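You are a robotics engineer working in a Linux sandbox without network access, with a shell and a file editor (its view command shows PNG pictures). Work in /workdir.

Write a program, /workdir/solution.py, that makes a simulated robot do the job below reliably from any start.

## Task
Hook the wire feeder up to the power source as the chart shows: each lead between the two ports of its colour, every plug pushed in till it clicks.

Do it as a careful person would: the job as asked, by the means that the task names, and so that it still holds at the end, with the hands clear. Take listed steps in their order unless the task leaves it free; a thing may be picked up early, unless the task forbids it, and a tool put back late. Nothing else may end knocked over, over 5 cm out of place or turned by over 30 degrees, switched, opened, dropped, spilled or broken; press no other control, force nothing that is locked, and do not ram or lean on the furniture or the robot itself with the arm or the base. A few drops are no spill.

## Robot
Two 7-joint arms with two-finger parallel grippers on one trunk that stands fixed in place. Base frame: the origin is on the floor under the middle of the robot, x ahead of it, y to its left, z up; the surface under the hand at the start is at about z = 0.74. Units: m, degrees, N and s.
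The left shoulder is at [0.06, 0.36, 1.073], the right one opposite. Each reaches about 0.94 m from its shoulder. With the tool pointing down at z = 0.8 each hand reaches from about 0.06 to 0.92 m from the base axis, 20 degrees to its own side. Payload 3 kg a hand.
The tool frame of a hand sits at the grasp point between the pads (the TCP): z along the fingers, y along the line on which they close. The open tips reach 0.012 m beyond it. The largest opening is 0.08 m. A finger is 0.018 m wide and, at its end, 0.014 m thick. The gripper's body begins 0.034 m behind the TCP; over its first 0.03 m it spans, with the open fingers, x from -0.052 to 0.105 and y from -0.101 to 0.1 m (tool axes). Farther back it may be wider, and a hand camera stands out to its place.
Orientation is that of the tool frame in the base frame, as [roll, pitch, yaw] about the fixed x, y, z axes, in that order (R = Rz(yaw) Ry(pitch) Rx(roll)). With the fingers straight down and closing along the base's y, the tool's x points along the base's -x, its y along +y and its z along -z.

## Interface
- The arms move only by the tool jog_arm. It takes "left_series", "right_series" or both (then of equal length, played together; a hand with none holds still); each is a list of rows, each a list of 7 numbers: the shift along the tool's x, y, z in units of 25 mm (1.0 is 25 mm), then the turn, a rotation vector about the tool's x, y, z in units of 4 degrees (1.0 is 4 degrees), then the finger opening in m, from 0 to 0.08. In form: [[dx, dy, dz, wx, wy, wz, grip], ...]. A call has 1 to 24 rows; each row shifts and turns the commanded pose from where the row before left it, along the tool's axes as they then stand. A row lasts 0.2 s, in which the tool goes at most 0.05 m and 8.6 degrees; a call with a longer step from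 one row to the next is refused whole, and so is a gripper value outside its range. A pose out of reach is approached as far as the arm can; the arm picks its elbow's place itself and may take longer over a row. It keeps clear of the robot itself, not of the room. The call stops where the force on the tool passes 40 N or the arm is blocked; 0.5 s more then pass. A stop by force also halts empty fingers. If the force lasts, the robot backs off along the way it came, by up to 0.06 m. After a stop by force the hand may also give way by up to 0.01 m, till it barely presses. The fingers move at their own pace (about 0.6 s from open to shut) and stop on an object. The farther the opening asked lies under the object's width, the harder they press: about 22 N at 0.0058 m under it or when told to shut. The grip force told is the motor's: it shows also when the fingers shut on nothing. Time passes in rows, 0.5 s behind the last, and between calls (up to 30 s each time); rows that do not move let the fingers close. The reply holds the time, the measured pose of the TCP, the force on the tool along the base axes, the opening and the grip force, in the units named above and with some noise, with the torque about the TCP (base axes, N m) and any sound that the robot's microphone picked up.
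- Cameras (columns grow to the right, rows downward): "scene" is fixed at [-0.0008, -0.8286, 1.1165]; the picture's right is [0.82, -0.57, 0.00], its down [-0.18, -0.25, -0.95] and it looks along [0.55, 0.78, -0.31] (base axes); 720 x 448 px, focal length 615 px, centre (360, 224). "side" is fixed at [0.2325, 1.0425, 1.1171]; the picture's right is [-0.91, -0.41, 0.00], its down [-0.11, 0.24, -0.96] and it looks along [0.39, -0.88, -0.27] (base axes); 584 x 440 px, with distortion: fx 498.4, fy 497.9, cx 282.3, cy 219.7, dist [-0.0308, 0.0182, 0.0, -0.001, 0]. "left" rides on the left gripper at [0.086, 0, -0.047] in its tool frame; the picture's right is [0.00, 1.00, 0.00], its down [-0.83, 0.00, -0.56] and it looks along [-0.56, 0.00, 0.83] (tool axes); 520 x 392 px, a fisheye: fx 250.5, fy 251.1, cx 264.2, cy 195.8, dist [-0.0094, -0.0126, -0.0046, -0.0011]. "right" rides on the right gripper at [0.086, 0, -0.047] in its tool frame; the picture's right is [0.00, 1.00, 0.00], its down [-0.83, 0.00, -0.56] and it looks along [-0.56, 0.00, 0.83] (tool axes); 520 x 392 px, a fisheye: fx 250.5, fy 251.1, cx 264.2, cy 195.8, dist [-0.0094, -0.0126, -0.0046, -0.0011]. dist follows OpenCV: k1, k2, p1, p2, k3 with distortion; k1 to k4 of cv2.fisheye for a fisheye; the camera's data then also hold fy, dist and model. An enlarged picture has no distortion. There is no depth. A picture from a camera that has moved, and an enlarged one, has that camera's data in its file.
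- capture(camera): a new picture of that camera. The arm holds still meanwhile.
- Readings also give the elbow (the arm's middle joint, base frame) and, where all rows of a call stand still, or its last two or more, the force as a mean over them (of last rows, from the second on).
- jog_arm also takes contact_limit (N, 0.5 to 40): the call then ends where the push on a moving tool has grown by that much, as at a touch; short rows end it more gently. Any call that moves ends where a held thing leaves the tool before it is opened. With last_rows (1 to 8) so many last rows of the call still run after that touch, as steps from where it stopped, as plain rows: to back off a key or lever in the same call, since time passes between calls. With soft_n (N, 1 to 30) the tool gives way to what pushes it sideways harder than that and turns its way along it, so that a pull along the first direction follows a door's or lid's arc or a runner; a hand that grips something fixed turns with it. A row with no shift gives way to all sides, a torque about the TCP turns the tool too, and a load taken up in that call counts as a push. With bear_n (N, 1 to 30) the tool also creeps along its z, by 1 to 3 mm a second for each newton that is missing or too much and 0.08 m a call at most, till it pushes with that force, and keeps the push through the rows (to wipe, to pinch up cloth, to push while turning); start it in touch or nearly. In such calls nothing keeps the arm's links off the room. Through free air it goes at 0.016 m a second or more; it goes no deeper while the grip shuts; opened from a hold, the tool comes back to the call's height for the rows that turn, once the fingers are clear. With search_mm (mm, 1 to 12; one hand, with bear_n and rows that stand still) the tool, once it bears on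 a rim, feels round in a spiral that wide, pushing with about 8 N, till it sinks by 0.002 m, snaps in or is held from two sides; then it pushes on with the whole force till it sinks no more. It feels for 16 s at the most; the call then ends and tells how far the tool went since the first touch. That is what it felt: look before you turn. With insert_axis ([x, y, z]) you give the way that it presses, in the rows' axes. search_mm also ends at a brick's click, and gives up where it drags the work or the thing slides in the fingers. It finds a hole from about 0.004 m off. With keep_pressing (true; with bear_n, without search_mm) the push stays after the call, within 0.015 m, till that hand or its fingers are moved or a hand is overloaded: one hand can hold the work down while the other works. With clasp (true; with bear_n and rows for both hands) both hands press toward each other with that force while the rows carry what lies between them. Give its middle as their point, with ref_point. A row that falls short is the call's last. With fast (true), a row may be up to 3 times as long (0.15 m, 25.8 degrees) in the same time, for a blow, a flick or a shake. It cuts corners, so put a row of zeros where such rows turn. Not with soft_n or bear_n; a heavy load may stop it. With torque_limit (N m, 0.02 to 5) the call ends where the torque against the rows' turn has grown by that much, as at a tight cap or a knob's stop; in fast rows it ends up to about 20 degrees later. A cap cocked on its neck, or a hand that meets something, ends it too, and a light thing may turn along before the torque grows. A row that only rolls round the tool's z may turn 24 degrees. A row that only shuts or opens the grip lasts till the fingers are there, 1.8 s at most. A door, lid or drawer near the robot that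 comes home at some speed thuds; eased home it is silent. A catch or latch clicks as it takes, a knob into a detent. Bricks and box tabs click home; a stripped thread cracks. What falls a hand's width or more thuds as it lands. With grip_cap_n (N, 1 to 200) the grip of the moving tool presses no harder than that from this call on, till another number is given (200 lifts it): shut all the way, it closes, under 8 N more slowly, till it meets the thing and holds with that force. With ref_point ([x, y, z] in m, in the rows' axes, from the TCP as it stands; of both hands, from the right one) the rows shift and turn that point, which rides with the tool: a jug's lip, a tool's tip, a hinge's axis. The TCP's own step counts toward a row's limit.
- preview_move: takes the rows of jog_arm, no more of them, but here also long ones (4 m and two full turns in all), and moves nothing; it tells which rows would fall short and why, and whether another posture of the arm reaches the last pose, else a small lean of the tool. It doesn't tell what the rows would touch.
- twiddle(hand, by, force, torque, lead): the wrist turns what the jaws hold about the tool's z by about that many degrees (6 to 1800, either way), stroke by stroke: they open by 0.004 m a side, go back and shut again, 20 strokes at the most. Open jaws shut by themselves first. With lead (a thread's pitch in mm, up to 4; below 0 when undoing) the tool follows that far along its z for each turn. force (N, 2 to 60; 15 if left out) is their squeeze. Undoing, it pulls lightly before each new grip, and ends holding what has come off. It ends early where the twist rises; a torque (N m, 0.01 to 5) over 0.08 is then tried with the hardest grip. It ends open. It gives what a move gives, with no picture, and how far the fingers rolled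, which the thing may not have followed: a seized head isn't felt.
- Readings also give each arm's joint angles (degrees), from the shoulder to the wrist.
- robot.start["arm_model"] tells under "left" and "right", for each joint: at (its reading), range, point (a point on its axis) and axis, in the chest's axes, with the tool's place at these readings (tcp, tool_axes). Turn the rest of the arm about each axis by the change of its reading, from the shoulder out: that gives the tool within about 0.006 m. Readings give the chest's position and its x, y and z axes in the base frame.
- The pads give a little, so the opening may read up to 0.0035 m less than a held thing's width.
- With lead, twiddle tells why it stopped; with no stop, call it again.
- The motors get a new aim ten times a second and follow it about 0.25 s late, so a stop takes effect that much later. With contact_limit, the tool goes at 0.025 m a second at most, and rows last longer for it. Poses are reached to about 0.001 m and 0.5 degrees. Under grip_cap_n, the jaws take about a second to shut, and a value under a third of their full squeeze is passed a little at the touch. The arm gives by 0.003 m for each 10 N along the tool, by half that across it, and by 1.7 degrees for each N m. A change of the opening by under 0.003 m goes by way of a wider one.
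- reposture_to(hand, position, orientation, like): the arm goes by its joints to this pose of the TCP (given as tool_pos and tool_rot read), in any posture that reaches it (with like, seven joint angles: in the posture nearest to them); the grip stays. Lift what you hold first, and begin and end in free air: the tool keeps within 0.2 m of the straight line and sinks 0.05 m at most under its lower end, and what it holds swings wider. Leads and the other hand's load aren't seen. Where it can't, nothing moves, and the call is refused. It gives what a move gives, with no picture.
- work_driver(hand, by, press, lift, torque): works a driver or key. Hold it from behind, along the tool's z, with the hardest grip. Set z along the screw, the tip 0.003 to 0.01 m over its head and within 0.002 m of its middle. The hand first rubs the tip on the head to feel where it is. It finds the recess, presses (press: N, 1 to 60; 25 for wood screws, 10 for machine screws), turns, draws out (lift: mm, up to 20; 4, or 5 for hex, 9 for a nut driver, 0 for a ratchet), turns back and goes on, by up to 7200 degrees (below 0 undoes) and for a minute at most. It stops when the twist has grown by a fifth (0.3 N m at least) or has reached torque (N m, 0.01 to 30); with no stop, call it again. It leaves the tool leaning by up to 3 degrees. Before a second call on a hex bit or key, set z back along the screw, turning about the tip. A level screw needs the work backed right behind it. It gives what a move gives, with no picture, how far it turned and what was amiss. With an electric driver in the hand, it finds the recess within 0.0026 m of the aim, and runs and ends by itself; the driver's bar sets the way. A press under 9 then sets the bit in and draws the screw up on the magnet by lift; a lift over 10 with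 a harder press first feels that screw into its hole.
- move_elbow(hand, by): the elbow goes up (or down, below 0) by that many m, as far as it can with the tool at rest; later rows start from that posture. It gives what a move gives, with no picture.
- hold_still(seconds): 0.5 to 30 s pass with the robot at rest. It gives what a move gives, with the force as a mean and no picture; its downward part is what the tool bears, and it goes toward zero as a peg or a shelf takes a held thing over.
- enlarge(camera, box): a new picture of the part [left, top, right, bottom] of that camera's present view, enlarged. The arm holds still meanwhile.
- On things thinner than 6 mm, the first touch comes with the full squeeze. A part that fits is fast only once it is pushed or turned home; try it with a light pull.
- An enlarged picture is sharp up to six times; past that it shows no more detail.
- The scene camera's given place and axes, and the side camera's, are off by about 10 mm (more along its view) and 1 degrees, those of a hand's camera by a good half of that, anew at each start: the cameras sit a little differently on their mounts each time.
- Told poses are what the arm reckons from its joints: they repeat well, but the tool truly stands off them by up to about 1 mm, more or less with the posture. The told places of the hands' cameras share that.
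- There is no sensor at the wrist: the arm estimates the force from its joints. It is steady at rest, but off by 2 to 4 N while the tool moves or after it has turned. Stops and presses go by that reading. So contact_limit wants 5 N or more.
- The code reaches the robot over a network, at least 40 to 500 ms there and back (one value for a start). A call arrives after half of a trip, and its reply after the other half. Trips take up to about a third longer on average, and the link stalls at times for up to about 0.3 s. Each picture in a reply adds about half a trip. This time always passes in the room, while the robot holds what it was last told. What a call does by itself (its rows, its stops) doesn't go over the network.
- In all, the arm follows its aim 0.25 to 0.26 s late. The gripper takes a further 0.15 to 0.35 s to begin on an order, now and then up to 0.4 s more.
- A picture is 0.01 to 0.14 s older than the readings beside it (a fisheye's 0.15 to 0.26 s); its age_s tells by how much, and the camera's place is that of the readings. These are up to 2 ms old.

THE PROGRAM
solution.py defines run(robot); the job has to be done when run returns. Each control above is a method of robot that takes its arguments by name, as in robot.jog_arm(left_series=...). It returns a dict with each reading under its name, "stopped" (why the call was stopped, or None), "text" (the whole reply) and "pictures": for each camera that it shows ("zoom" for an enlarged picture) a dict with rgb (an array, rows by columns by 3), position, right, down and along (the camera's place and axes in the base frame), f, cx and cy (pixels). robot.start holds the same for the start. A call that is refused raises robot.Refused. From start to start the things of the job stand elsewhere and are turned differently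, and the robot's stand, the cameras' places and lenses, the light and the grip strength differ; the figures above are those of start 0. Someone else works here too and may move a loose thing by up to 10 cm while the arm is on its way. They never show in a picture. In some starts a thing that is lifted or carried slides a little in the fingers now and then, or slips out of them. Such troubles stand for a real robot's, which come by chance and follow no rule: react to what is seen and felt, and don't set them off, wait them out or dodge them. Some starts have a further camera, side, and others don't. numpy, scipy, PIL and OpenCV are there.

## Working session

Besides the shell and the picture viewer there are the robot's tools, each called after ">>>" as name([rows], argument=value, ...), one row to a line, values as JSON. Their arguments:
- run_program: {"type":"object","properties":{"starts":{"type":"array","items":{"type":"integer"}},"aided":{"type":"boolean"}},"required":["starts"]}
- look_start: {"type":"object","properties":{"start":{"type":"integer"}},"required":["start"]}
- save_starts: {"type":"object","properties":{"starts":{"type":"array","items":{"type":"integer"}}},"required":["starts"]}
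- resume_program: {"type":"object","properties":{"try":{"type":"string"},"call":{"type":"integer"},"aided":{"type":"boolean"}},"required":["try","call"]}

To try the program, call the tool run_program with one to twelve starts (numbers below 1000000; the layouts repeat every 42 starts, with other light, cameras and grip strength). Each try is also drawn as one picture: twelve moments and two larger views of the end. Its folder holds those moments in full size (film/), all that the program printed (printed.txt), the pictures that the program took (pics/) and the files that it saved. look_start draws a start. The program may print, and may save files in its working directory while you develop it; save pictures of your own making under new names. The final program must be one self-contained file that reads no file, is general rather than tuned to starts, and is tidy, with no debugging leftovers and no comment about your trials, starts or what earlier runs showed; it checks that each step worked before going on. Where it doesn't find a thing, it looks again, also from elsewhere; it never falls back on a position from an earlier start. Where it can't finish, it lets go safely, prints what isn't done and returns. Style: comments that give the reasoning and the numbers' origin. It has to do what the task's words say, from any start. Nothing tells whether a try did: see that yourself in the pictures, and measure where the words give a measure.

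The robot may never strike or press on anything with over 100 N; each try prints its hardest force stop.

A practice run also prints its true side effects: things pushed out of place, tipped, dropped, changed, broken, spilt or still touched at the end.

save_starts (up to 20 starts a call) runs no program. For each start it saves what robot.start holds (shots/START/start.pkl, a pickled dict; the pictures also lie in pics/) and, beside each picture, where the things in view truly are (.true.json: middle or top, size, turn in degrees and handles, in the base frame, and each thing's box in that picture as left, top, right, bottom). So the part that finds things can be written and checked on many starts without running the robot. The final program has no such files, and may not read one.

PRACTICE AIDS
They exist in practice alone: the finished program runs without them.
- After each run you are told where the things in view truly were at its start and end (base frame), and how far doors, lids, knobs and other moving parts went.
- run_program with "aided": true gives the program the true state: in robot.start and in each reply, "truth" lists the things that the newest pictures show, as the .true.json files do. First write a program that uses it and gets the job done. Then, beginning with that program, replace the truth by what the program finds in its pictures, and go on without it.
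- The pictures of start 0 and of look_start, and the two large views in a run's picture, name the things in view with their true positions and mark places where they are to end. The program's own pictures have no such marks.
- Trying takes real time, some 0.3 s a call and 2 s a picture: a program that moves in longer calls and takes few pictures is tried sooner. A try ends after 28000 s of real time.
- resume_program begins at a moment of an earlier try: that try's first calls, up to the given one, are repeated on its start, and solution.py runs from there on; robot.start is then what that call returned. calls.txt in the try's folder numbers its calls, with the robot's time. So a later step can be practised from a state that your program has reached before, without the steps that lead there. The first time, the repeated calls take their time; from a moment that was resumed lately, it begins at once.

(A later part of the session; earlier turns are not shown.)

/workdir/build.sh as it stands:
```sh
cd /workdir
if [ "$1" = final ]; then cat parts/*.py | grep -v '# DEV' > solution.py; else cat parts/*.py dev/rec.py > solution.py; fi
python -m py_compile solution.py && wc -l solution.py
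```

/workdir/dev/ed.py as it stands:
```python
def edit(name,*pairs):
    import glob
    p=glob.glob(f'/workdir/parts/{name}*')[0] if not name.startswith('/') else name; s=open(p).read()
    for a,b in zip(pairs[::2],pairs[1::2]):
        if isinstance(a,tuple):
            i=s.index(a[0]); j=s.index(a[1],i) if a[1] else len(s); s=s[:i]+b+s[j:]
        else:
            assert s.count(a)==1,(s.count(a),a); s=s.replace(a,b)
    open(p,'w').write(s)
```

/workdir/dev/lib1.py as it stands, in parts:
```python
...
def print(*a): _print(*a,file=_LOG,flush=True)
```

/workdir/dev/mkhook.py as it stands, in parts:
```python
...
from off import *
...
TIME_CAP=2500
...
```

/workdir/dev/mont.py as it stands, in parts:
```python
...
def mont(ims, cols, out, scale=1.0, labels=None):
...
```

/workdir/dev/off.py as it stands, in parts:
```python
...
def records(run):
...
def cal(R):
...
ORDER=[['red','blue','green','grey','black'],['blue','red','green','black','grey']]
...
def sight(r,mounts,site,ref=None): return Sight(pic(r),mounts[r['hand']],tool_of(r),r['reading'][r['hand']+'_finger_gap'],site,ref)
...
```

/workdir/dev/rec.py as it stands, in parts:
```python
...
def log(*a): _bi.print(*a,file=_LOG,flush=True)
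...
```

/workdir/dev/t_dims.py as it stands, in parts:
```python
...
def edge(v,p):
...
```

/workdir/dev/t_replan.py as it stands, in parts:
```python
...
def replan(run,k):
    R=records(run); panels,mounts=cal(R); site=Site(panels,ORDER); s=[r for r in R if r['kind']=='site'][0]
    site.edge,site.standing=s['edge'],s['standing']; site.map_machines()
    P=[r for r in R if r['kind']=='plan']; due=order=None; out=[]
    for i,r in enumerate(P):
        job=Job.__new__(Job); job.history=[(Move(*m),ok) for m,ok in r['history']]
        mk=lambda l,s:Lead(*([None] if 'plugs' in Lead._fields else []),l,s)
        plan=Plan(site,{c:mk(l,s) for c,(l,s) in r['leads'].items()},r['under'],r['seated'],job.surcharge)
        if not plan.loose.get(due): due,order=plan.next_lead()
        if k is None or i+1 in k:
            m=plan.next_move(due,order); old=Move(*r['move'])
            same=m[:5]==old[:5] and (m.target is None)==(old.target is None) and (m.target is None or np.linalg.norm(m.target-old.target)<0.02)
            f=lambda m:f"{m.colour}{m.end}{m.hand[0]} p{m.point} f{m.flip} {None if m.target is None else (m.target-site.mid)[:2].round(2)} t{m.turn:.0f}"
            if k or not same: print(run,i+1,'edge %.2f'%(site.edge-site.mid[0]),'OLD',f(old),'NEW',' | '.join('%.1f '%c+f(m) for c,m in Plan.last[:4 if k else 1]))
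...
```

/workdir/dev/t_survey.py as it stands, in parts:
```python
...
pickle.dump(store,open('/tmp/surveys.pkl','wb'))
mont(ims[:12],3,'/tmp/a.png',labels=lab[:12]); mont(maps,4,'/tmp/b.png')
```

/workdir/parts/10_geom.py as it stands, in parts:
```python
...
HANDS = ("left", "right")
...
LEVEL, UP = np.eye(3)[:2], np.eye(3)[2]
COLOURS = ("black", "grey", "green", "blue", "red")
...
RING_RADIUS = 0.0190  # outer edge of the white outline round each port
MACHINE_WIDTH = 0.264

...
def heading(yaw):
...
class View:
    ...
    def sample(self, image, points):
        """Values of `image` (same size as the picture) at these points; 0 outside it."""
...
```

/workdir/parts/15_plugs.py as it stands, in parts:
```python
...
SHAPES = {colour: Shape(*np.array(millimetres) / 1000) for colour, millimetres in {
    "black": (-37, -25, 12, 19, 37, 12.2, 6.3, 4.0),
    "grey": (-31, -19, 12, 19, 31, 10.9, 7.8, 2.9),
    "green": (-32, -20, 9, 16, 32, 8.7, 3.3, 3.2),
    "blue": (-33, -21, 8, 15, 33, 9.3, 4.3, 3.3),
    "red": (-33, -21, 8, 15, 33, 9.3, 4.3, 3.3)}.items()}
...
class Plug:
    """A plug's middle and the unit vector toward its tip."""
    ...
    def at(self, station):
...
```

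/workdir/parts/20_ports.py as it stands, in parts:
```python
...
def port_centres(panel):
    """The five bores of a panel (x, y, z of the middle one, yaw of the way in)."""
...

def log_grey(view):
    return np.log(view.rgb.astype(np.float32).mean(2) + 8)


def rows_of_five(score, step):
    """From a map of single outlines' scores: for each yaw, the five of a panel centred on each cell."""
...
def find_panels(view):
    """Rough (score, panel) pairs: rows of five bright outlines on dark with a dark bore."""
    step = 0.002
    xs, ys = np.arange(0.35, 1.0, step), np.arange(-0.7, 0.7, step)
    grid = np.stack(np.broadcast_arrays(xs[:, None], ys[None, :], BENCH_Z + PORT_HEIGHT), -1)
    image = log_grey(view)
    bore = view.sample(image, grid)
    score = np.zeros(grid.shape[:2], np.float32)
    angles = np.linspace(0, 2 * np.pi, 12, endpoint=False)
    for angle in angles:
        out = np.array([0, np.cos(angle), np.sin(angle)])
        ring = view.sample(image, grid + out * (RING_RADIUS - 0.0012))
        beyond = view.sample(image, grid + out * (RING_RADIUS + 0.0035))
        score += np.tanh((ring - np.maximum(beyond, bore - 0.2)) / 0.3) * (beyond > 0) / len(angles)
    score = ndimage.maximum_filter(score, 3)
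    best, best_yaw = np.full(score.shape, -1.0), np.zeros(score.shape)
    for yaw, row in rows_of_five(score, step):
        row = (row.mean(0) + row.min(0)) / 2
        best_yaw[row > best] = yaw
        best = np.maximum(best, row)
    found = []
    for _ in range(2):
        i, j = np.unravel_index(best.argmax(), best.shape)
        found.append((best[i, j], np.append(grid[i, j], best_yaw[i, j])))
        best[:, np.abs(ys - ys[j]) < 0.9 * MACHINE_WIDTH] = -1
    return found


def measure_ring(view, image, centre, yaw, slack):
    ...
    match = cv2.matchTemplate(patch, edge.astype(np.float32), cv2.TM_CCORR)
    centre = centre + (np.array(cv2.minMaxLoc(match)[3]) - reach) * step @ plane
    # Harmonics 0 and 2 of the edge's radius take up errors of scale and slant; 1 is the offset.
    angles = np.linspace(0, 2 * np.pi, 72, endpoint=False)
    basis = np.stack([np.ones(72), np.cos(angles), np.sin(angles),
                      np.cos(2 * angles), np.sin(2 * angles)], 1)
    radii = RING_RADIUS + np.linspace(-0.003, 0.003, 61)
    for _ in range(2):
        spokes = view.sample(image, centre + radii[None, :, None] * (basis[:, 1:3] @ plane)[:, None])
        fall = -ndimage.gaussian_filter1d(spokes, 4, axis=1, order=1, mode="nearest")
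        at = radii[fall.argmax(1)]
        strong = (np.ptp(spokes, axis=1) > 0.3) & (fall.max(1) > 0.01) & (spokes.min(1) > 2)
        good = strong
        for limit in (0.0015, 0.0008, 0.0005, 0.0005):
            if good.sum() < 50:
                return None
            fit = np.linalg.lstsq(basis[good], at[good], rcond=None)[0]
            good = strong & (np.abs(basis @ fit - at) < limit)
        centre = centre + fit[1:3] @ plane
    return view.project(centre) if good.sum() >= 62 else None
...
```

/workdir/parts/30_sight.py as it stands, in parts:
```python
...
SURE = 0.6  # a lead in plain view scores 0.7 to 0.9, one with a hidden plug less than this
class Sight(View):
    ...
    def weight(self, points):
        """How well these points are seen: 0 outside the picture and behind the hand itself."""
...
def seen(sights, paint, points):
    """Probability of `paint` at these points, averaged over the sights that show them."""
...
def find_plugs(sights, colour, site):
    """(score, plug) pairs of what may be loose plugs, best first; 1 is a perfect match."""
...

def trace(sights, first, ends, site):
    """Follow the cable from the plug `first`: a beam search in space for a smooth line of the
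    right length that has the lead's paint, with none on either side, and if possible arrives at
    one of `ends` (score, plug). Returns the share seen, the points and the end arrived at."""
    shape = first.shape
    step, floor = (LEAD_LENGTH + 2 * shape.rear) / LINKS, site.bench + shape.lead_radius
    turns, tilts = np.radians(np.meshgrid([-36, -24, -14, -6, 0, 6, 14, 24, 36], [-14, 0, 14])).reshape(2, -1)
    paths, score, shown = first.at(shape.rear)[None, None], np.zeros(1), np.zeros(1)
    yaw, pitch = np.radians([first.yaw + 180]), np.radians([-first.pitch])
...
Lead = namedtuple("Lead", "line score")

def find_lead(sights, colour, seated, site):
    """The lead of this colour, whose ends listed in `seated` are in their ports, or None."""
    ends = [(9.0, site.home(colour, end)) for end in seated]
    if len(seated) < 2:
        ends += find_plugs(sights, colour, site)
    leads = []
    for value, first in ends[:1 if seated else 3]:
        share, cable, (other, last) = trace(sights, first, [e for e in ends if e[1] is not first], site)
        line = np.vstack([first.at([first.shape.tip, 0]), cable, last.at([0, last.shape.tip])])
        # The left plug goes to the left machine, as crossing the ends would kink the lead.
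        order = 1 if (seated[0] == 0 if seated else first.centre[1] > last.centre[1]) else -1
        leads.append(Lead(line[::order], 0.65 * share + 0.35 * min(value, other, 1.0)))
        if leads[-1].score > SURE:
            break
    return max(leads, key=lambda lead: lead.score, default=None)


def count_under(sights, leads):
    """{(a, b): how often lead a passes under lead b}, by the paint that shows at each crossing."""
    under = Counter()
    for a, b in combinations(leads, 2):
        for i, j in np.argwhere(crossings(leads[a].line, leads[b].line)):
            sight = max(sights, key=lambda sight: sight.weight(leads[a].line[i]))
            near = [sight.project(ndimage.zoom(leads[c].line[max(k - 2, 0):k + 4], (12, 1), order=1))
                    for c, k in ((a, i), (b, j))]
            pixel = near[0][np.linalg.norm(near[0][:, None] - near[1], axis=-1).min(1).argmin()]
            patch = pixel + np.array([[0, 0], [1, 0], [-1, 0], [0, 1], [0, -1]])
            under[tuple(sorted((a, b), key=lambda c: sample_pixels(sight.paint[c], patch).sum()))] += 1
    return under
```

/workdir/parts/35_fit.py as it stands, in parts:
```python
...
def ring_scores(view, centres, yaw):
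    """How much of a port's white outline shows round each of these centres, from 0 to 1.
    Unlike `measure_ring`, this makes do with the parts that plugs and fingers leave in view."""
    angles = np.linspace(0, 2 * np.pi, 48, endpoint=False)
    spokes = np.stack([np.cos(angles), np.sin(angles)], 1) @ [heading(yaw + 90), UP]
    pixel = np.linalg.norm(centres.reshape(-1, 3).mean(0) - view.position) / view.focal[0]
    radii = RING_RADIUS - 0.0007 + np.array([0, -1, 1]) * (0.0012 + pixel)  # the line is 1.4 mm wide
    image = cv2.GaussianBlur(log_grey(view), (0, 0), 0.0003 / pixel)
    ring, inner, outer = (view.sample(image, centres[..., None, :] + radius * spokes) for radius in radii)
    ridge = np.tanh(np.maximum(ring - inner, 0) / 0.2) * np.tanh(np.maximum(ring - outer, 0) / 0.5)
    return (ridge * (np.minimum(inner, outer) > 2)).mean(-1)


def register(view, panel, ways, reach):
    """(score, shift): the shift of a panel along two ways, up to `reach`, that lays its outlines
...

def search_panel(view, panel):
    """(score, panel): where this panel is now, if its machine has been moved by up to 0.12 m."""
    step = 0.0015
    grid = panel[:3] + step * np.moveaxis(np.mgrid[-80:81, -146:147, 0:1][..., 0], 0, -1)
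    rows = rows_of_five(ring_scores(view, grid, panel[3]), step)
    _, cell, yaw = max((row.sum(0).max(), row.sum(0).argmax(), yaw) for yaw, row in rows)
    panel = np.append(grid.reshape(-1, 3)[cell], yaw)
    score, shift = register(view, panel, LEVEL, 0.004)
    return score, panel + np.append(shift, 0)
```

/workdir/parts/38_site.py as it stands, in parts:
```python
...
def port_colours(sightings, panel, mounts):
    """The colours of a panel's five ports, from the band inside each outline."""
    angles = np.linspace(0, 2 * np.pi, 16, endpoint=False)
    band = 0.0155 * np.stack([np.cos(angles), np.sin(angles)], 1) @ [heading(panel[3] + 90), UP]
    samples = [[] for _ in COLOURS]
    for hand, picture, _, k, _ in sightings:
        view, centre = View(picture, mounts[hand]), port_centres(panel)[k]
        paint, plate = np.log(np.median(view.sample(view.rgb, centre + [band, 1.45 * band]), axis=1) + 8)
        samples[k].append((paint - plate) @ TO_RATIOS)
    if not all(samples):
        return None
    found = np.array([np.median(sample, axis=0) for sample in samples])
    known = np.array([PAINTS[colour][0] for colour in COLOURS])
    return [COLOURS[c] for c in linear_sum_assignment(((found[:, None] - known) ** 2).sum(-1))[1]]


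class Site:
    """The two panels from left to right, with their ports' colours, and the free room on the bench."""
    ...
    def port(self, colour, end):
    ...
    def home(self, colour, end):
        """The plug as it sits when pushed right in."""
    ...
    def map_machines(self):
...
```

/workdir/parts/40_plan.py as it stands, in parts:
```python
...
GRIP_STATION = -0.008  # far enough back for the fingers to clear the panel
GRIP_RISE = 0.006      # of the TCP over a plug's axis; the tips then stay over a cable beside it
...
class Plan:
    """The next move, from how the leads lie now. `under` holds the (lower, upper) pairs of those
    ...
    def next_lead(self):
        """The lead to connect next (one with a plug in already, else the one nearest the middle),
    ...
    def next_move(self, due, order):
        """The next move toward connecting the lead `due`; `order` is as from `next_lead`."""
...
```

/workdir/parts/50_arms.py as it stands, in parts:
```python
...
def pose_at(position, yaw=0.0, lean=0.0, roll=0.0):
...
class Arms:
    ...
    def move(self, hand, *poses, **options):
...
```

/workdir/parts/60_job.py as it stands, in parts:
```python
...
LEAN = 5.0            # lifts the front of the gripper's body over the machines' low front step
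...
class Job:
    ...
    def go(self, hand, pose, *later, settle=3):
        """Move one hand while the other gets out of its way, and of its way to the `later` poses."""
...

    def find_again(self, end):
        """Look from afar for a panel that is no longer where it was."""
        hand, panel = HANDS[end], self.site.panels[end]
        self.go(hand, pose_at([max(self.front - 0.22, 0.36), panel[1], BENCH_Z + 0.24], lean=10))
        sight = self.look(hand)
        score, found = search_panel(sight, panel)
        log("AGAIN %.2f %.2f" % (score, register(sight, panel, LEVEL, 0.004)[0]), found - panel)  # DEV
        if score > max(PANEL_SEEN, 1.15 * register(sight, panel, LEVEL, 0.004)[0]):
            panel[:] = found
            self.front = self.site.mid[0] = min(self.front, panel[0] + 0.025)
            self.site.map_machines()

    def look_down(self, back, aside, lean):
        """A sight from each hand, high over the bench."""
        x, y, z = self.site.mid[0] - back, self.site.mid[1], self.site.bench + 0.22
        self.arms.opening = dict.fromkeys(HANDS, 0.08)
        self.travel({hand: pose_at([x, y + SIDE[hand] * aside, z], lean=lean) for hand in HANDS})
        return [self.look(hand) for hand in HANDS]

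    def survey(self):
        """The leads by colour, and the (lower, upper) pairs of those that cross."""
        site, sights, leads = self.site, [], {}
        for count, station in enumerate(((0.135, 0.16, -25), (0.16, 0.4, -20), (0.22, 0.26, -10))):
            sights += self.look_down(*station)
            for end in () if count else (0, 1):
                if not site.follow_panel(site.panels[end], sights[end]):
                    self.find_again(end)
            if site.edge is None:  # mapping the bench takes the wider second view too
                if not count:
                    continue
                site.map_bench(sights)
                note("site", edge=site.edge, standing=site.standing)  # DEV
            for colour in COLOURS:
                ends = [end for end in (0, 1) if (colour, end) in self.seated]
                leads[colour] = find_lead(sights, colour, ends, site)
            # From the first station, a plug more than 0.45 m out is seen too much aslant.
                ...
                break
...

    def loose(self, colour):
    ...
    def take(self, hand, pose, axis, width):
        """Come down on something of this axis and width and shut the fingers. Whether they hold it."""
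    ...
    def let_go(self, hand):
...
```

View /tmp/a.png

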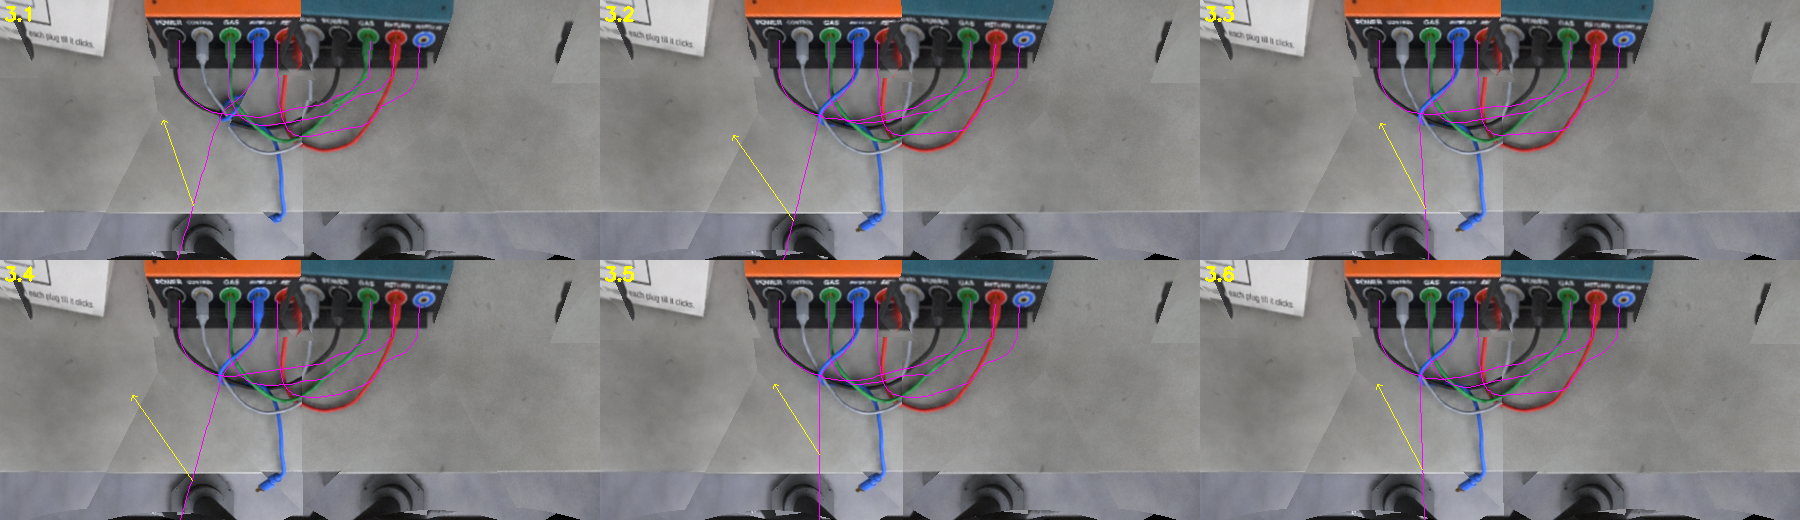

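```bash
cd /workdir/dev; python - <<'E'
from ed import edit
edit('30',
'def trace(sights','''def hanging_plugs(sights, colour, site):
    """A plug that hangs off the bench can't be made out, so one is assumed, with a low score,
    wherever the cable crosses the edge."""
    inset = np.array([0.015, 0, 0])
    row = site.grid(0.002, site.edge - site.mid[0] + np.array([0, 0.001]), 0.72, SHAPES[colour].lead_radius)[0]
    patches, count = ndimage.label(seen(sights, colour, row + inset) > 0.5)
    return [(0.15, Plug(colour, row[patches == k + 1].mean(0) + [SHAPES[colour].rear, 0, 0], -inset))
            for k in range(min(count, 3))]


def trace(sights''',
('def find_lead','def count_under'),'''def find_lead(sights, colour, seated, site):
    """The lead of this colour, whose ends listed in `seated` are in their ports, or None."""
    ends = [(9.0, site.home(colour, end)) for end in seated]  # so high that a trace always makes for them
    starts, leads = ends[:1], []
    if len(seated) < 2:
        ends += find_plugs(sights, colour, site)
        starts = ends[:3] + hanging_plugs(sights, colour, site)
    for value, first in starts:
        share, cable, (other, last) = trace(sights, first, [e for e in ends if e[1] is not first], site)
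        line = np.vstack([first.at([first.shape.tip, 0]), cable, last.at([0, last.shape.tip])])
        if seated:
            from_left = (first is ends[0][1]) == (seated[0] == 0)
        else:  # the left plug goes to the left machine, as crossing the ends would kink the lead
            from_left = first.centre[1] > last.centre[1]
        leads.append(Lead(line if from_left else line[::-1], 0.65 * share + 0.35 * min(value, other, 1.0)))
        if leads[-1].score > SURE:
            break
    return max(leads, key=lambda lead: lead.score, default=None)


''')
edit('35',('def search_panel',None),'''def search_panel(sight, panel, colours):
    """(score, panel): where this panel is now, if its machine has been moved by up to 0.12 m."""
    step = 0.0015
    grid = panel[:3] + step * np.moveaxis(np.mgrid[-80:81, -146:147, 0:1][..., 0], 0, -1)
    rows = rows_of_five(ring_scores(sight, grid, panel[3]), step)
    _, cell, yaw = max((row.sum(0).max(), row.sum(0).argmax(), yaw) for yaw, row in rows)
    # The outlines repeat, so the colours have to tell which of them is the middle one.
    middle = max(port_centres(np.append(grid.reshape(-1, 3)[cell], yaw)), key=lambda middle: sum(
        sight.sample(sight.paint[colour], centre + BAND_RADIUS * spokes(yaw, 16)).mean()
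        for colour, centre in zip(colours, port_centres(np.append(middle, yaw)))))
    score, shift = register(sight, np.append(middle, yaw), LEVEL, 0.004)
    return score, np.append(middle + shift, yaw)
''',
'''    angles = np.linspace(0, 2 * np.pi, 48, endpoint=False)
    spokes = np.stack([np.cos(angles), np.sin(angles)], 1) @ [heading(yaw + 90), UP]
''','',
'radius * spokes) for','radius * spokes(yaw, 48)) for')
edit('38','''    angles = np.linspace(0, 2 * np.pi, 16, endpoint=False)
    band = 0.0155 * np.stack([np.cos(angles), np.sin(angles)], 1) @ [heading(panel[3] + 90), UP]
''','''    band = BAND_RADIUS * spokes(panel[3], 16)
''')
edit('10','MACHINE_WIDTH =','BAND_RADIUS = 0.0155  # middle of the coloured band inside it\nMACHINE_WIDTH =')
edit('20','def log_grey','''def spokes(yaw, count):
    """Unit vectors all round in the plane of a panel at this yaw."""
    angles = np.linspace(0, 2 * np.pi, count, endpoint=False)
    return np.stack([np.cos(angles), np.sin(angles)], 1) @ [heading(yaw + 90), UP]


def log_grey''',
'''    angles = np.linspace(0, 2 * np.pi, 12, endpoint=False)
    for angle in angles:
        out = np.array([0, np.cos(angle), np.sin(angle)])
''','''    for out in spokes(0, 12):
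''','(beyond > 0) / len(angles)','(beyond > 0) / 12',
'''        spokes = view.sample(image, centre + radii[None, :, None] * (basis[:, 1:3] @ plane)[:, None])
        fall = -ndimage.gaussian_filter1d(spokes, 4,''','''        cuts = view.sample(image, centre + radii[None, :, None] * spokes(yaw, 72)[:, None])
        fall = -ndimage.gaussian_filter1d(cuts, 4,''',
'np.ptp(spokes, axis=1)','np.ptp(cuts, axis=1)','(spokes.min(1) > 2)','(cuts.min(1) > 2)')
E
cat > t_hang.py <<'E'
from off import *
def resurvey(run,ks):
    R=records(run); panels,mounts=cal(R); site=Site(panels,ORDER); s=[r for r in R if r['kind']=='site'][0]
    site.edge,site.standing=s['edge'],s['standing']; site.map_machines(); S=[]; i=0; ims=[]
    for r in R:
        if r['kind']=='pic' and 'find_again' in r['stack']:
            m=HANDS.index(r['hand']); v=sight(r,mounts,site); cv2.imwrite('/tmp/b.png',v.rgb[...,::-1])
            for d in ([0.04,-0.07,0,5],[-0.06,0.07,0,-8],[0,0.1,0,0]):
                sc,p=search_panel(v,panels[m]+d,ORDER[m]); print('again',sc,(p-panels[m])*[1e3,1e3,1,1])
        if r['kind']=='pic' and 'look_down' in r['stack']: S.append(r)
        if r['kind']=='plan':
            i+=1; rs,S=S[-6:],[]
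            if i not in ks: continue
            V=[sight(x,mounts,site) for x in rs]; t=time.time()
            leads={c:find_lead(V,c,[e for e in (0,1) if (c,e) in r['seated']],site) for c in COLOURS}
            plan=Plan(site,leads,set(count_under(V,leads)),r['seated'],lambda m:0); m=plan.next_move(*plan.next_lead())
            f=lambda m:f"{m.colour}{m.end}{m.hand[0]} p{m.point} f{m.flip} {None if m.target is None else (m.target-site.mid)[:2].round(2)} t{m.turn:.0f}"
            print(run,i,'%.1fs'%(time.time()-t),{c:round(l.score,2) for c,l in leads.items() if plan.loose[c]},' | '.join('%.1f '%c+f(m) for c,m in Plan.last[:3]))
            res=0.002; G=site.grid(res,(-0.42,0.06),0.4,0.01)[::-1,::-1]
            W=np.array([v.weight(G) for v in V]); im=np.take_along_axis(np.array([v.sample(v.rgb,G)*(150/np.exp(v.bench_logs)) for v in V]),W.argmax(0)[None,...,None],0)[0]
            im=np.clip(im[...,::-1],0,255).astype(np.uint8).copy(); px=lambda p:np.rint((G[0,0,:2]-p[...,:2])[...,::-1]/res).astype(np.int32)
            cv2.polylines(im,[px(leads[m.colour].line)],False,(255,0,255),1)
            cv2.arrowedLine(im,tuple(px(plan.ends[m.colour,m.end].line[m.point])),tuple(px(site.port(m.colour,m.end) if m.target is None else m.target)),(0,255,255),1,tipLength=0.05); ims.append(im)
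    return ims
ims=[]
for a in sys.argv[1:]:
    run,*k=a.split(':'); ims+=resurvey(run,[int(x) for x in k])
mont(ims,4,'/tmp/a.png')
E
python t_hang.py 012_start3:1:2 011_start3:19 011_start16:21
```

```text
again 0.9614391326904297 [-1.649 -0.086  0.    -0.601]
again 0.9559557437896729 [-1.833 -0.167  0.    -1.601]
again 0.9542197585105896 [-1.863 -0.153  0.    -1.601]
012_start3 1 2.6s {'blue': np.float64(0.34)} 1.0 blue1l p3 f180 [-0.22  0.16] t32 | 1.2 blue1l p4 f180 [-0.22  0.16] t42 | 1.2 blue1l p5 f180 [-0.19  0.16] t39
012_start3 2 2.5s {'blue': np.float64(0.33)} 1.0 blue1l p3 f180 [-0.22  0.16] t32 | 1.2 blue1l p5 f180 [-0.19  0.17] t38 | 1.2 blue1l p4 f180 [-0.22  0.16] t40
011_start3 19 2.4s {'blue': np.float64(0.63)} 0.7 blue1r p1 f180 [-0.27 -0.02] t54 | 4.9 blue1l p1 f0 None t147
011_start16 21 3.1s {'green': np.float64(0.87), 'blue': np.float64(0.62)} 0.7 blue1l p1 f180 [-0.28 -0.02] t54 | 1.0 blue1r p3 f180 [-0.25  0.11] t62 | 1.3 blue1l p1 f0 None t155
```

View /tmp/a.png

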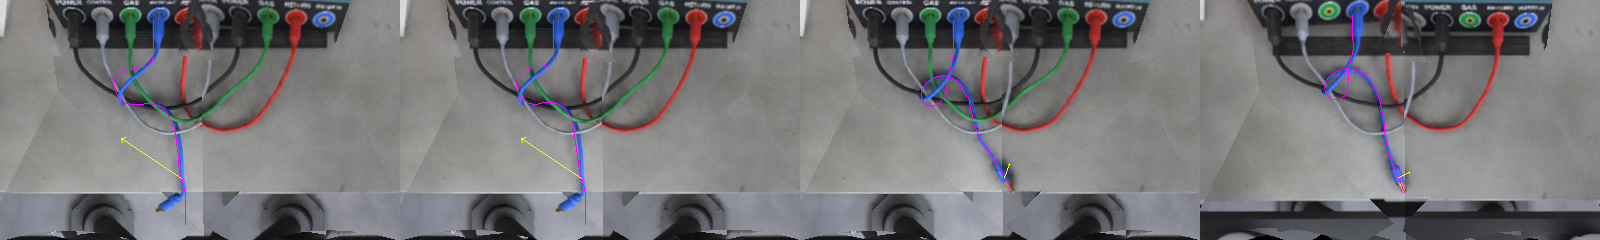

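```bash
cd /workdir/dev; python mkhook.py 011_start3 498 "leads,under=self.survey(); l=End('blue',1,leads['blue']).line
piece=self.locate('left',Plug('blue',l[1],l[0]-l[2]),180,[])
self.take('left',self.grip_pose('left',piece,180),piece.axis,0.0186)
g=arms.aim['left']; arms.move('left',g+pose_at([0,0,0.01]),g+pose_at([-0.085,0.03,0.005],-30),step=0.01); self.let_go('left')
site.panels[1]+=[0.04,-0.07,0,5]; site.map_machines()"
```

```text
1473 solution.py
```

>>> resume_program(try="011_start3", call=498, aided=true)

```text
start 3: the program ran to its end; ended at 788 s after 22 calls; force stops 0; side effects: none; picture: runs/013_start3/film.png
truly, at the start (base frame, m): blue water hose middle [0.313, 0.227, 0.741]; blue plug middle [0.454, 0.268, 0.749], turned -98.0 degrees; blue plug middle [0.436, 0.145, 0.749], turned -98.0 degrees; black welding cable middle [0.321, 0.135, 0.745]; black plug middle [0.449, 0.211, 0.752], turned -83.0 degrees; black plug middle [0.46, 0.088, 0.752], turned -85.0 degrees; red water hose middle [0.415, -0.009, 0.745]; red plug middle [0.549, 0.055, 0.749], turned -89.0 degrees; red plug middle [0.55, -0.069, 0.749], turned -89.0 degrees; grey control lead middle [0.428, -0.215, 0.745]; grey plug middle [0.556, -0.144, 0.751], turned -86.0 degrees; grey plug middle [0.563, -0.269, 0.751], turned -84.0 degrees; green gas hose middle [0.489, -0.34, 0.746]; green plug middle [0.634, -0.358, 0.749], turned -121.0 degrees; green plug middle [0.569, -0.464, 0.749], turned -122.0 degrees; power source middle [0.825, 0.119, 0.886], turned -90.0 degrees
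truly, at the end (base frame, m): blue water hose middle [0.448, 0.064, 0.766]; blue plug middle [0.615, 0.07, 0.784], turned 90.0 degrees; blue plug middle [0.269, 0.016, 0.705], turned -177.0 degrees; black welding cable middle [0.51, 0.053, 0.766]; black plug middle [0.611, 0.216, 0.784], turned -89.0 degrees; black plug middle [0.614, -0.113, 0.784], turned -94.0 degrees; red water hose middle [0.491, -0.082, 0.76]; red plug middle [0.615, 0.021, 0.784], turned -90.0 degrees; red plug middle [0.612, -0.211, 0.784], turned -94.0 degrees; grey control lead middle [0.491, 0.047, 0.774]; grey plug middle [0.611, 0.168, 0.784], turned -89.0 degrees; grey plug middle [0.617, -0.064, 0.784], turned -93.0 degrees; green gas hose middle [0.503, -0.009, 0.771]; green plug middle [0.614, -0.162, 0.784], turned -94.0 degrees; green plug middle [0.614, 0.119, 0.784], turned -90.0 degrees
Stopped: search_panel() missing 1 required positional argument: 'colours'. Not plugged in: blue at the right machine.
```

```bash
cd /workdir/dev; python short.py 013_start3; RES=0.003 python show_plan.py 013_start3:1:8
```

```text
== 013_start3
 L0.78 g-0.9Traceback (most recent call last):
  File "/workdir/dev/show_plan.py", line 21, in <module>
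    mont(ims,int(round(1600/(1.2/res))),'/tmp/a.png',labels=lab)
    ~~~~^^^^^^^^^^^^^^^^^^^^^^^^^^^^^^^^^^^^^^^^^^^^^^^^^^^^^^^^
  File "/workdir/dev/mont.py", line 4, in mont
    h=max(i.shape[0] for i in ims); w=max(i.shape[1] for i in ims)
ValueError: max() iterable argument is empty
```

```bash
cd /workdir/dev; python - <<'E'
from ed import edit
edit('60','search_panel(sight, panel)','search_panel(sight, panel, self.site.colours[end])',
'        missing = [f"','        import traceback; log(traceback.format_exc())  # DEV\n        missing = [f"')
E
python mkhook.py 011_start3 498 "leads,under=self.survey(); l=End('blue',1,leads['blue']).line
piece=self.locate('left',Plug('blue',l[1],l[0]-l[2]),180,[])
self.take('left',self.grip_pose('left',piece,180),piece.axis,0.0186)
g=arms.aim['left']; arms.move('left',g+pose_at([0,0,0.01]),g+pose_at([-0.085,0.03,0.005],-30),step=0.01); self.let_go('left')
site.panels[1]+=[0.04,-0.07,0,5]; site.map_machines()"
```

```text
1474 solution.py
```

>>> resume_program(try="011_start3", call=498, aided=true)

```text
start 3: the program ran to its end; ended at 1001 s after 147 calls; force stops 0; side effects: none; picture: runs/014_start3/film.png
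truly, at the start (base frame, m): blue water hose middle [0.313, 0.227, 0.741]; blue plug middle [0.454, 0.268, 0.749], turned -98.0 degrees; blue plug middle [0.436, 0.145, 0.749], turned -98.0 degrees; black welding cable middle [0.321, 0.135, 0.745]; black plug middle [0.449, 0.211, 0.752], turned -83.0 degrees; black plug middle [0.46, 0.088, 0.752], turned -85.0 degrees; red water hose middle [0.415, -0.009, 0.745]; red plug middle [0.549, 0.055, 0.749], turned -89.0 degrees; red plug middle [0.55, -0.069, 0.749], turned -89.0 degrees; grey control lead middle [0.428, -0.215, 0.745]; grey plug middle [0.556, -0.144, 0.751], turned -86.0 degrees; grey plug middle [0.563, -0.269, 0.751], turned -84.0 degrees; green gas hose middle [0.489, -0.34, 0.746]; green plug middle [0.634, -0.358, 0.749], turned -121.0 degrees; green plug middle [0.569, -0.464, 0.749], turned -122.0 degrees; power source middle [0.825, 0.119, 0.886], turned -90.0 degrees
truly, at the end (base frame, m): blue water hose middle [0.526, -0.066, 0.779]; blue plug middle [0.615, 0.07, 0.784], turned 89.0 degrees; blue plug middle [0.609, -0.26, 0.784], turned -95.0 degrees; black welding cable middle [0.517, 0.046, 0.77]; black plug middle [0.611, 0.216, 0.784], turned -89.0 degrees; black plug middle [0.614, -0.113, 0.784], turned -94.0 degrees; red water hose middle [0.491, -0.09, 0.758]; red plug middle [0.615, 0.021, 0.784], turned -90.0 degrees; red plug middle [0.612, -0.211, 0.784], turned -94.0 degrees; grey control lead middle [0.519, 0.042, 0.8]; grey plug middle [0.611, 0.168, 0.784], turned -89.0 degrees; grey plug middle [0.617, -0.064, 0.784], turned -94.0 degrees; green gas hose middle [0.511, -0.038, 0.767]; green plug middle [0.614, -0.162, 0.784], turned -93.0 degrees; green plug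 middle [0.614, 0.119, 0.784], turned -89.0 degrees
All ten plugs have clicked into the ports of their colours.
```

```bash
cd /workdir/dev; python short.py 014_start3; RES=0.003 python show_plan.py 014_start3:1:8
```

```text
== 014_start3
 L0.78 g-0.9 AGAIN 0.98 0.19 [-0.0411  0.0697  0.     -5.6008]
1|27 U1t3l 1.0 [blue:0.35] g-1.2 ok
2|48 U1t3l 1.0 [blue:0.34] g-6.6 FAIL
3|66 U1t4l 1.0 [blue:0.36] < ? 68 left hand would fall short: row 1 (row 1: joint 6 at its end (1 is at the shoulder); short by 0.027 m and 0.0 degrees; another posture of the ar> FAIL
4|77 U1t5l 1.1 [blue:0.35] g-1.2 ok
5|92 U1~l 1.1 [grey:0.49] L0.77 err[-0.1, 0.2, 1.0, -5.0, 1.0] g-0.9 ok
6|111 U1r 0.0  L0.79 g-0.9 r0.8 r0.6 H0.57/1.0(-0,-1,1 y-1 p-0) e(-1.5,-0.9,1.2,0,0) P15/20! ok
  I 0.58/0.8/0.8 0.61/0.9/0.7 0.73/1.0/0.7 0.77/1.0/0.8 0.75/1.0/0.7 0.56/0.9/1.4 0.60/0.9/2.0 0.73/1.0/0.9 0.76/1.0/-0.7 0.75/1.0/0.6
```

View /tmp/a.png

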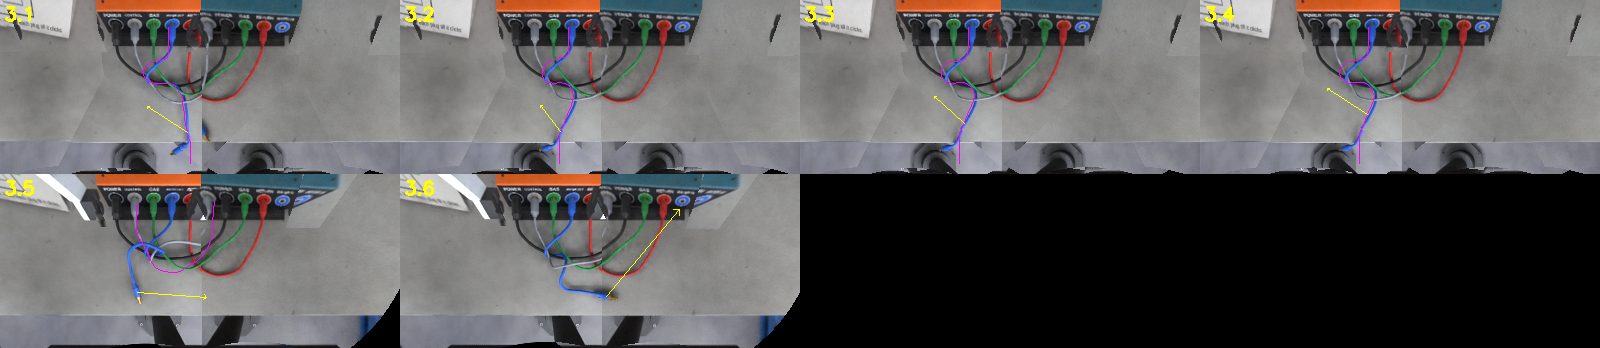

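View /workdir/runs/014_start3/film.png

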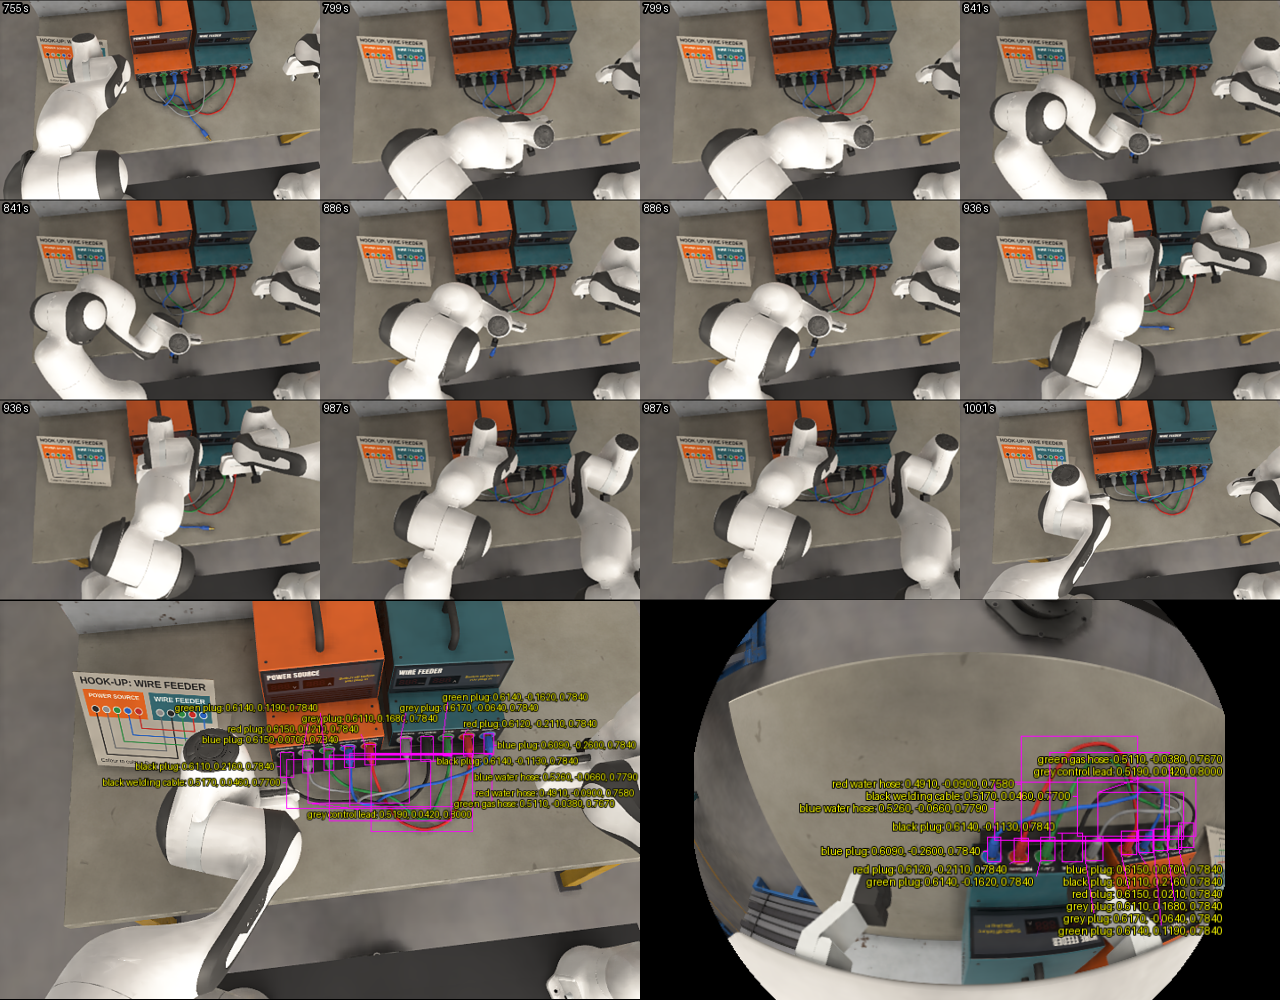

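```bash
cd /workdir/dev; python mkhook.py 011_start3 498 "for c,e,h in (('green',1,'right'),('grey',0,'left')):
    home=site.home(c,e); pose=pose_at(home.at(GRIP_STATION-0.003)+GRIP_RISE*UP,home.yaw,LEAN)
    self.go(h,pose+pose_at(0.08*UP)); self.take(h,pose,home.axis,2*home.shape.radius)
    arms.move(h,pose-pose_at(0.04*home.axis),step=0.003); self.let_go(h)
globals()['FAIL_CAP']=14"
```

```text
1474 solution.py
```

>>> resume_program(try="011_start3", call=498, aided=true)

```text
start 3: the program ran to its end; ended at 789 s after 16 calls; force stops 0; side effects: none; picture: runs/015_start3/film.png
truly, at the start (base frame, m): blue water hose middle [0.313, 0.227, 0.741]; blue plug middle [0.454, 0.268, 0.749], turned -98.0 degrees; blue plug middle [0.436, 0.145, 0.749], turned -98.0 degrees; black welding cable middle [0.321, 0.135, 0.745]; black plug middle [0.449, 0.211, 0.752], turned -83.0 degrees; black plug middle [0.46, 0.088, 0.752], turned -85.0 degrees; red water hose middle [0.415, -0.009, 0.745]; red plug middle [0.549, 0.055, 0.749], turned -89.0 degrees; red plug middle [0.55, -0.069, 0.749], turned -89.0 degrees; grey control lead middle [0.428, -0.215, 0.745]; grey plug middle [0.556, -0.144, 0.751], turned -86.0 degrees; grey plug middle [0.563, -0.269, 0.751], turned -84.0 degrees; green gas hose middle [0.489, -0.34, 0.746]; green plug middle [0.634, -0.358, 0.749], turned -121.0 degrees; green plug middle [0.569, -0.464, 0.749], turned -122.0 degrees; power source middle [0.825, 0.119, 0.886], turned -90.0 degrees
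truly, at the end (base frame, m): blue water hose middle [0.485, 0.065, 0.764]; blue plug middle [0.615, 0.07, 0.784], turned 90.0 degrees; blue plug middle [0.336, -0.035, 0.751], turned -59.0 degrees; black welding cable middle [0.511, 0.053, 0.766]; black plug middle [0.611, 0.216, 0.784], turned -89.0 degrees; black plug middle [0.614, -0.113, 0.784], turned -94.0 degrees; red water hose middle [0.492, -0.081, 0.76]; red plug middle [0.615, 0.021, 0.784], turned -90.0 degrees; red plug middle [0.612, -0.211, 0.784], turned -94.0 degrees; grey control lead middle [0.474, 0.025, 0.765]; grey plug middle [0.573, 0.17, 0.754], turned -60.0 degrees; grey plug middle [0.617, -0.064, 0.784], turned -93.0 degrees; green gas hose middle [0.491, 0.007, 0.76]; green plug middle [0.584, -0.174, 0.75], turned 39.0 degrees; green plug middle [0.614, 0.119, 0.784], turned -90.0 degrees
Stopped: 'left'. Not plugged in: blue at the right machine.
```

```bash
cd /workdir/dev; python short.py 015_start3 | sed -E 's/ e\([^)]*\)//g'; RES=0.003 python show_plan.py 015_start3:1:20
```

```text
== 015_start3
 g-0.7 POP g-1.1 POPTraceback (most recent call last):
  File "/workdir/dev/show_plan.py", line 21, in <module>
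    mont(ims,int(round(1600/(1.2/res))),'/tmp/a.png',labels=lab)
    ~~~~^^^^^^^^^^^^^^^^^^^^^^^^^^^^^^^^^^^^^^^^^^^^^^^^^^^^^^^^
  File "/workdir/dev/mont.py", line 4, in mont
    h=max(i.shape[0] for i in ims); w=max(i.shape[1] for i in ims)
ValueError: max() iterable argument is empty
```

View /tmp/a.png

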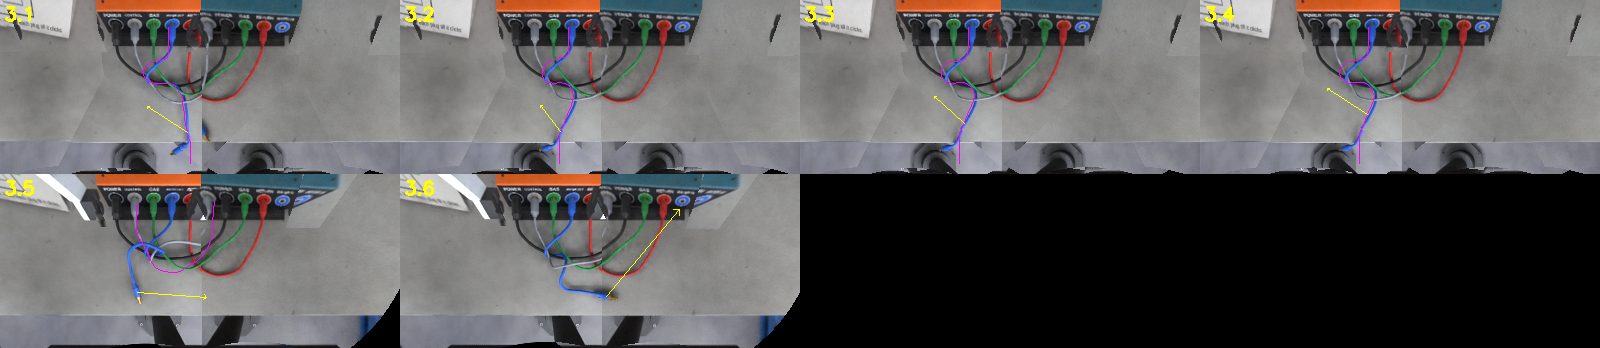

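```bash
cd /workdir/dev; tail -4 ../runs/015_start3/log.txt; cat > hookB.txt <<'E'
self.survey()
for c,e,h in (('green',1,'right'),('grey',0,'left')):
    home=site.home(c,e); pose=pose_at(home.at(GRIP_STATION-0.003)+GRIP_RISE*UP,home.yaw,LEAN)
    self.go(h,pose+pose_at(0.08*UP)); self.take(h,pose,home.axis,2*home.shape.radius)
    arms.move(h,pose-pose_at(0.04*home.axis),step=0.003); self.let_go(h)
globals()['FAIL_CAP']=12
E
python mkhook.py 011_start3 498 "$(cat hookB.txt)"
```

```text
KeyError: 'left'

   . 16 788.6 l [0.3811, 0.2991, 1.0399] [-179.8, -0.1, -179.8] F [-0.7, -0.2, -0.4] gap 0.0799 0.1 J [22, -40, -11, 159, -8, 60, 17]
   . 16 788.6 r [0.3807, -0.2993, 1.0404] [-179.9, -0.1, -179.9] F [0.0, 0.1, 0.1] gap 0.0269 0.0 J [12, -39, -2, 159, -1, 60, 12]
1474 solution.py
```

>>> resume_program(try="011_start3", call=498, aided=true)

```text
start 3: the program ran to its end; ended at 1605 s after 510 calls; force stops 0; side effects: none; picture: runs/016_start3/film.png
truly, at the start (base frame, m): blue water hose middle [0.313, 0.227, 0.741]; blue plug middle [0.454, 0.268, 0.749], turned -98.0 degrees; blue plug middle [0.436, 0.145, 0.749], turned -98.0 degrees; black welding cable middle [0.321, 0.135, 0.745]; black plug middle [0.449, 0.211, 0.752], turned -83.0 degrees; black plug middle [0.46, 0.088, 0.752], turned -85.0 degrees; red water hose middle [0.415, -0.009, 0.745]; red plug middle [0.549, 0.055, 0.749], turned -89.0 degrees; red plug middle [0.55, -0.069, 0.749], turned -89.0 degrees; grey control lead middle [0.428, -0.215, 0.745]; grey plug middle [0.556, -0.144, 0.751], turned -86.0 degrees; grey plug middle [0.563, -0.269, 0.751], turned -84.0 degrees; green gas hose middle [0.489, -0.34, 0.746]; green plug middle [0.634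, -0.358, 0.749], turned -121.0 degrees; green plug middle [0.569, -0.464, 0.749], turned -122.0 degrees; power source middle [0.825, 0.119, 0.886], turned -90.0 degrees
truly, at the end (base frame, m): blue water hose middle [0.522, -0.069, 0.774]; blue plug middle [0.615, 0.07, 0.784], turned 90.0 degrees; blue plug middle [0.609, -0.26, 0.784], turned 85.0 degrees; black welding cable middle [0.513, 0.049, 0.766]; black plug middle [0.611, 0.216, 0.784], turned -88.0 degrees; black plug middle [0.613, -0.113, 0.783], turned -93.0 degrees; red water hose middle [0.491, -0.092, 0.758]; red plug middle [0.615, 0.021, 0.784], turned -90.0 degrees; red plug middle [0.612, -0.211, 0.784], turned -94.0 degrees; grey control lead middle [0.495, 0.06, 0.766]; grey plug middle [0.611, 0.168, 0.784], turned -90.0 degrees; grey plug middle [0.617, -0.065, 0.784], turned -93.0 degrees; green gas hose middle [0.502, -0.033, 0.769]; green plug middle [0.614, -0.162, 0.784], turned 87.0 degrees; green plug middle [0.614, 0.119, 0.784], turned -89.0 degrees
All ten plugs have clicked into the ports of their colours.
```

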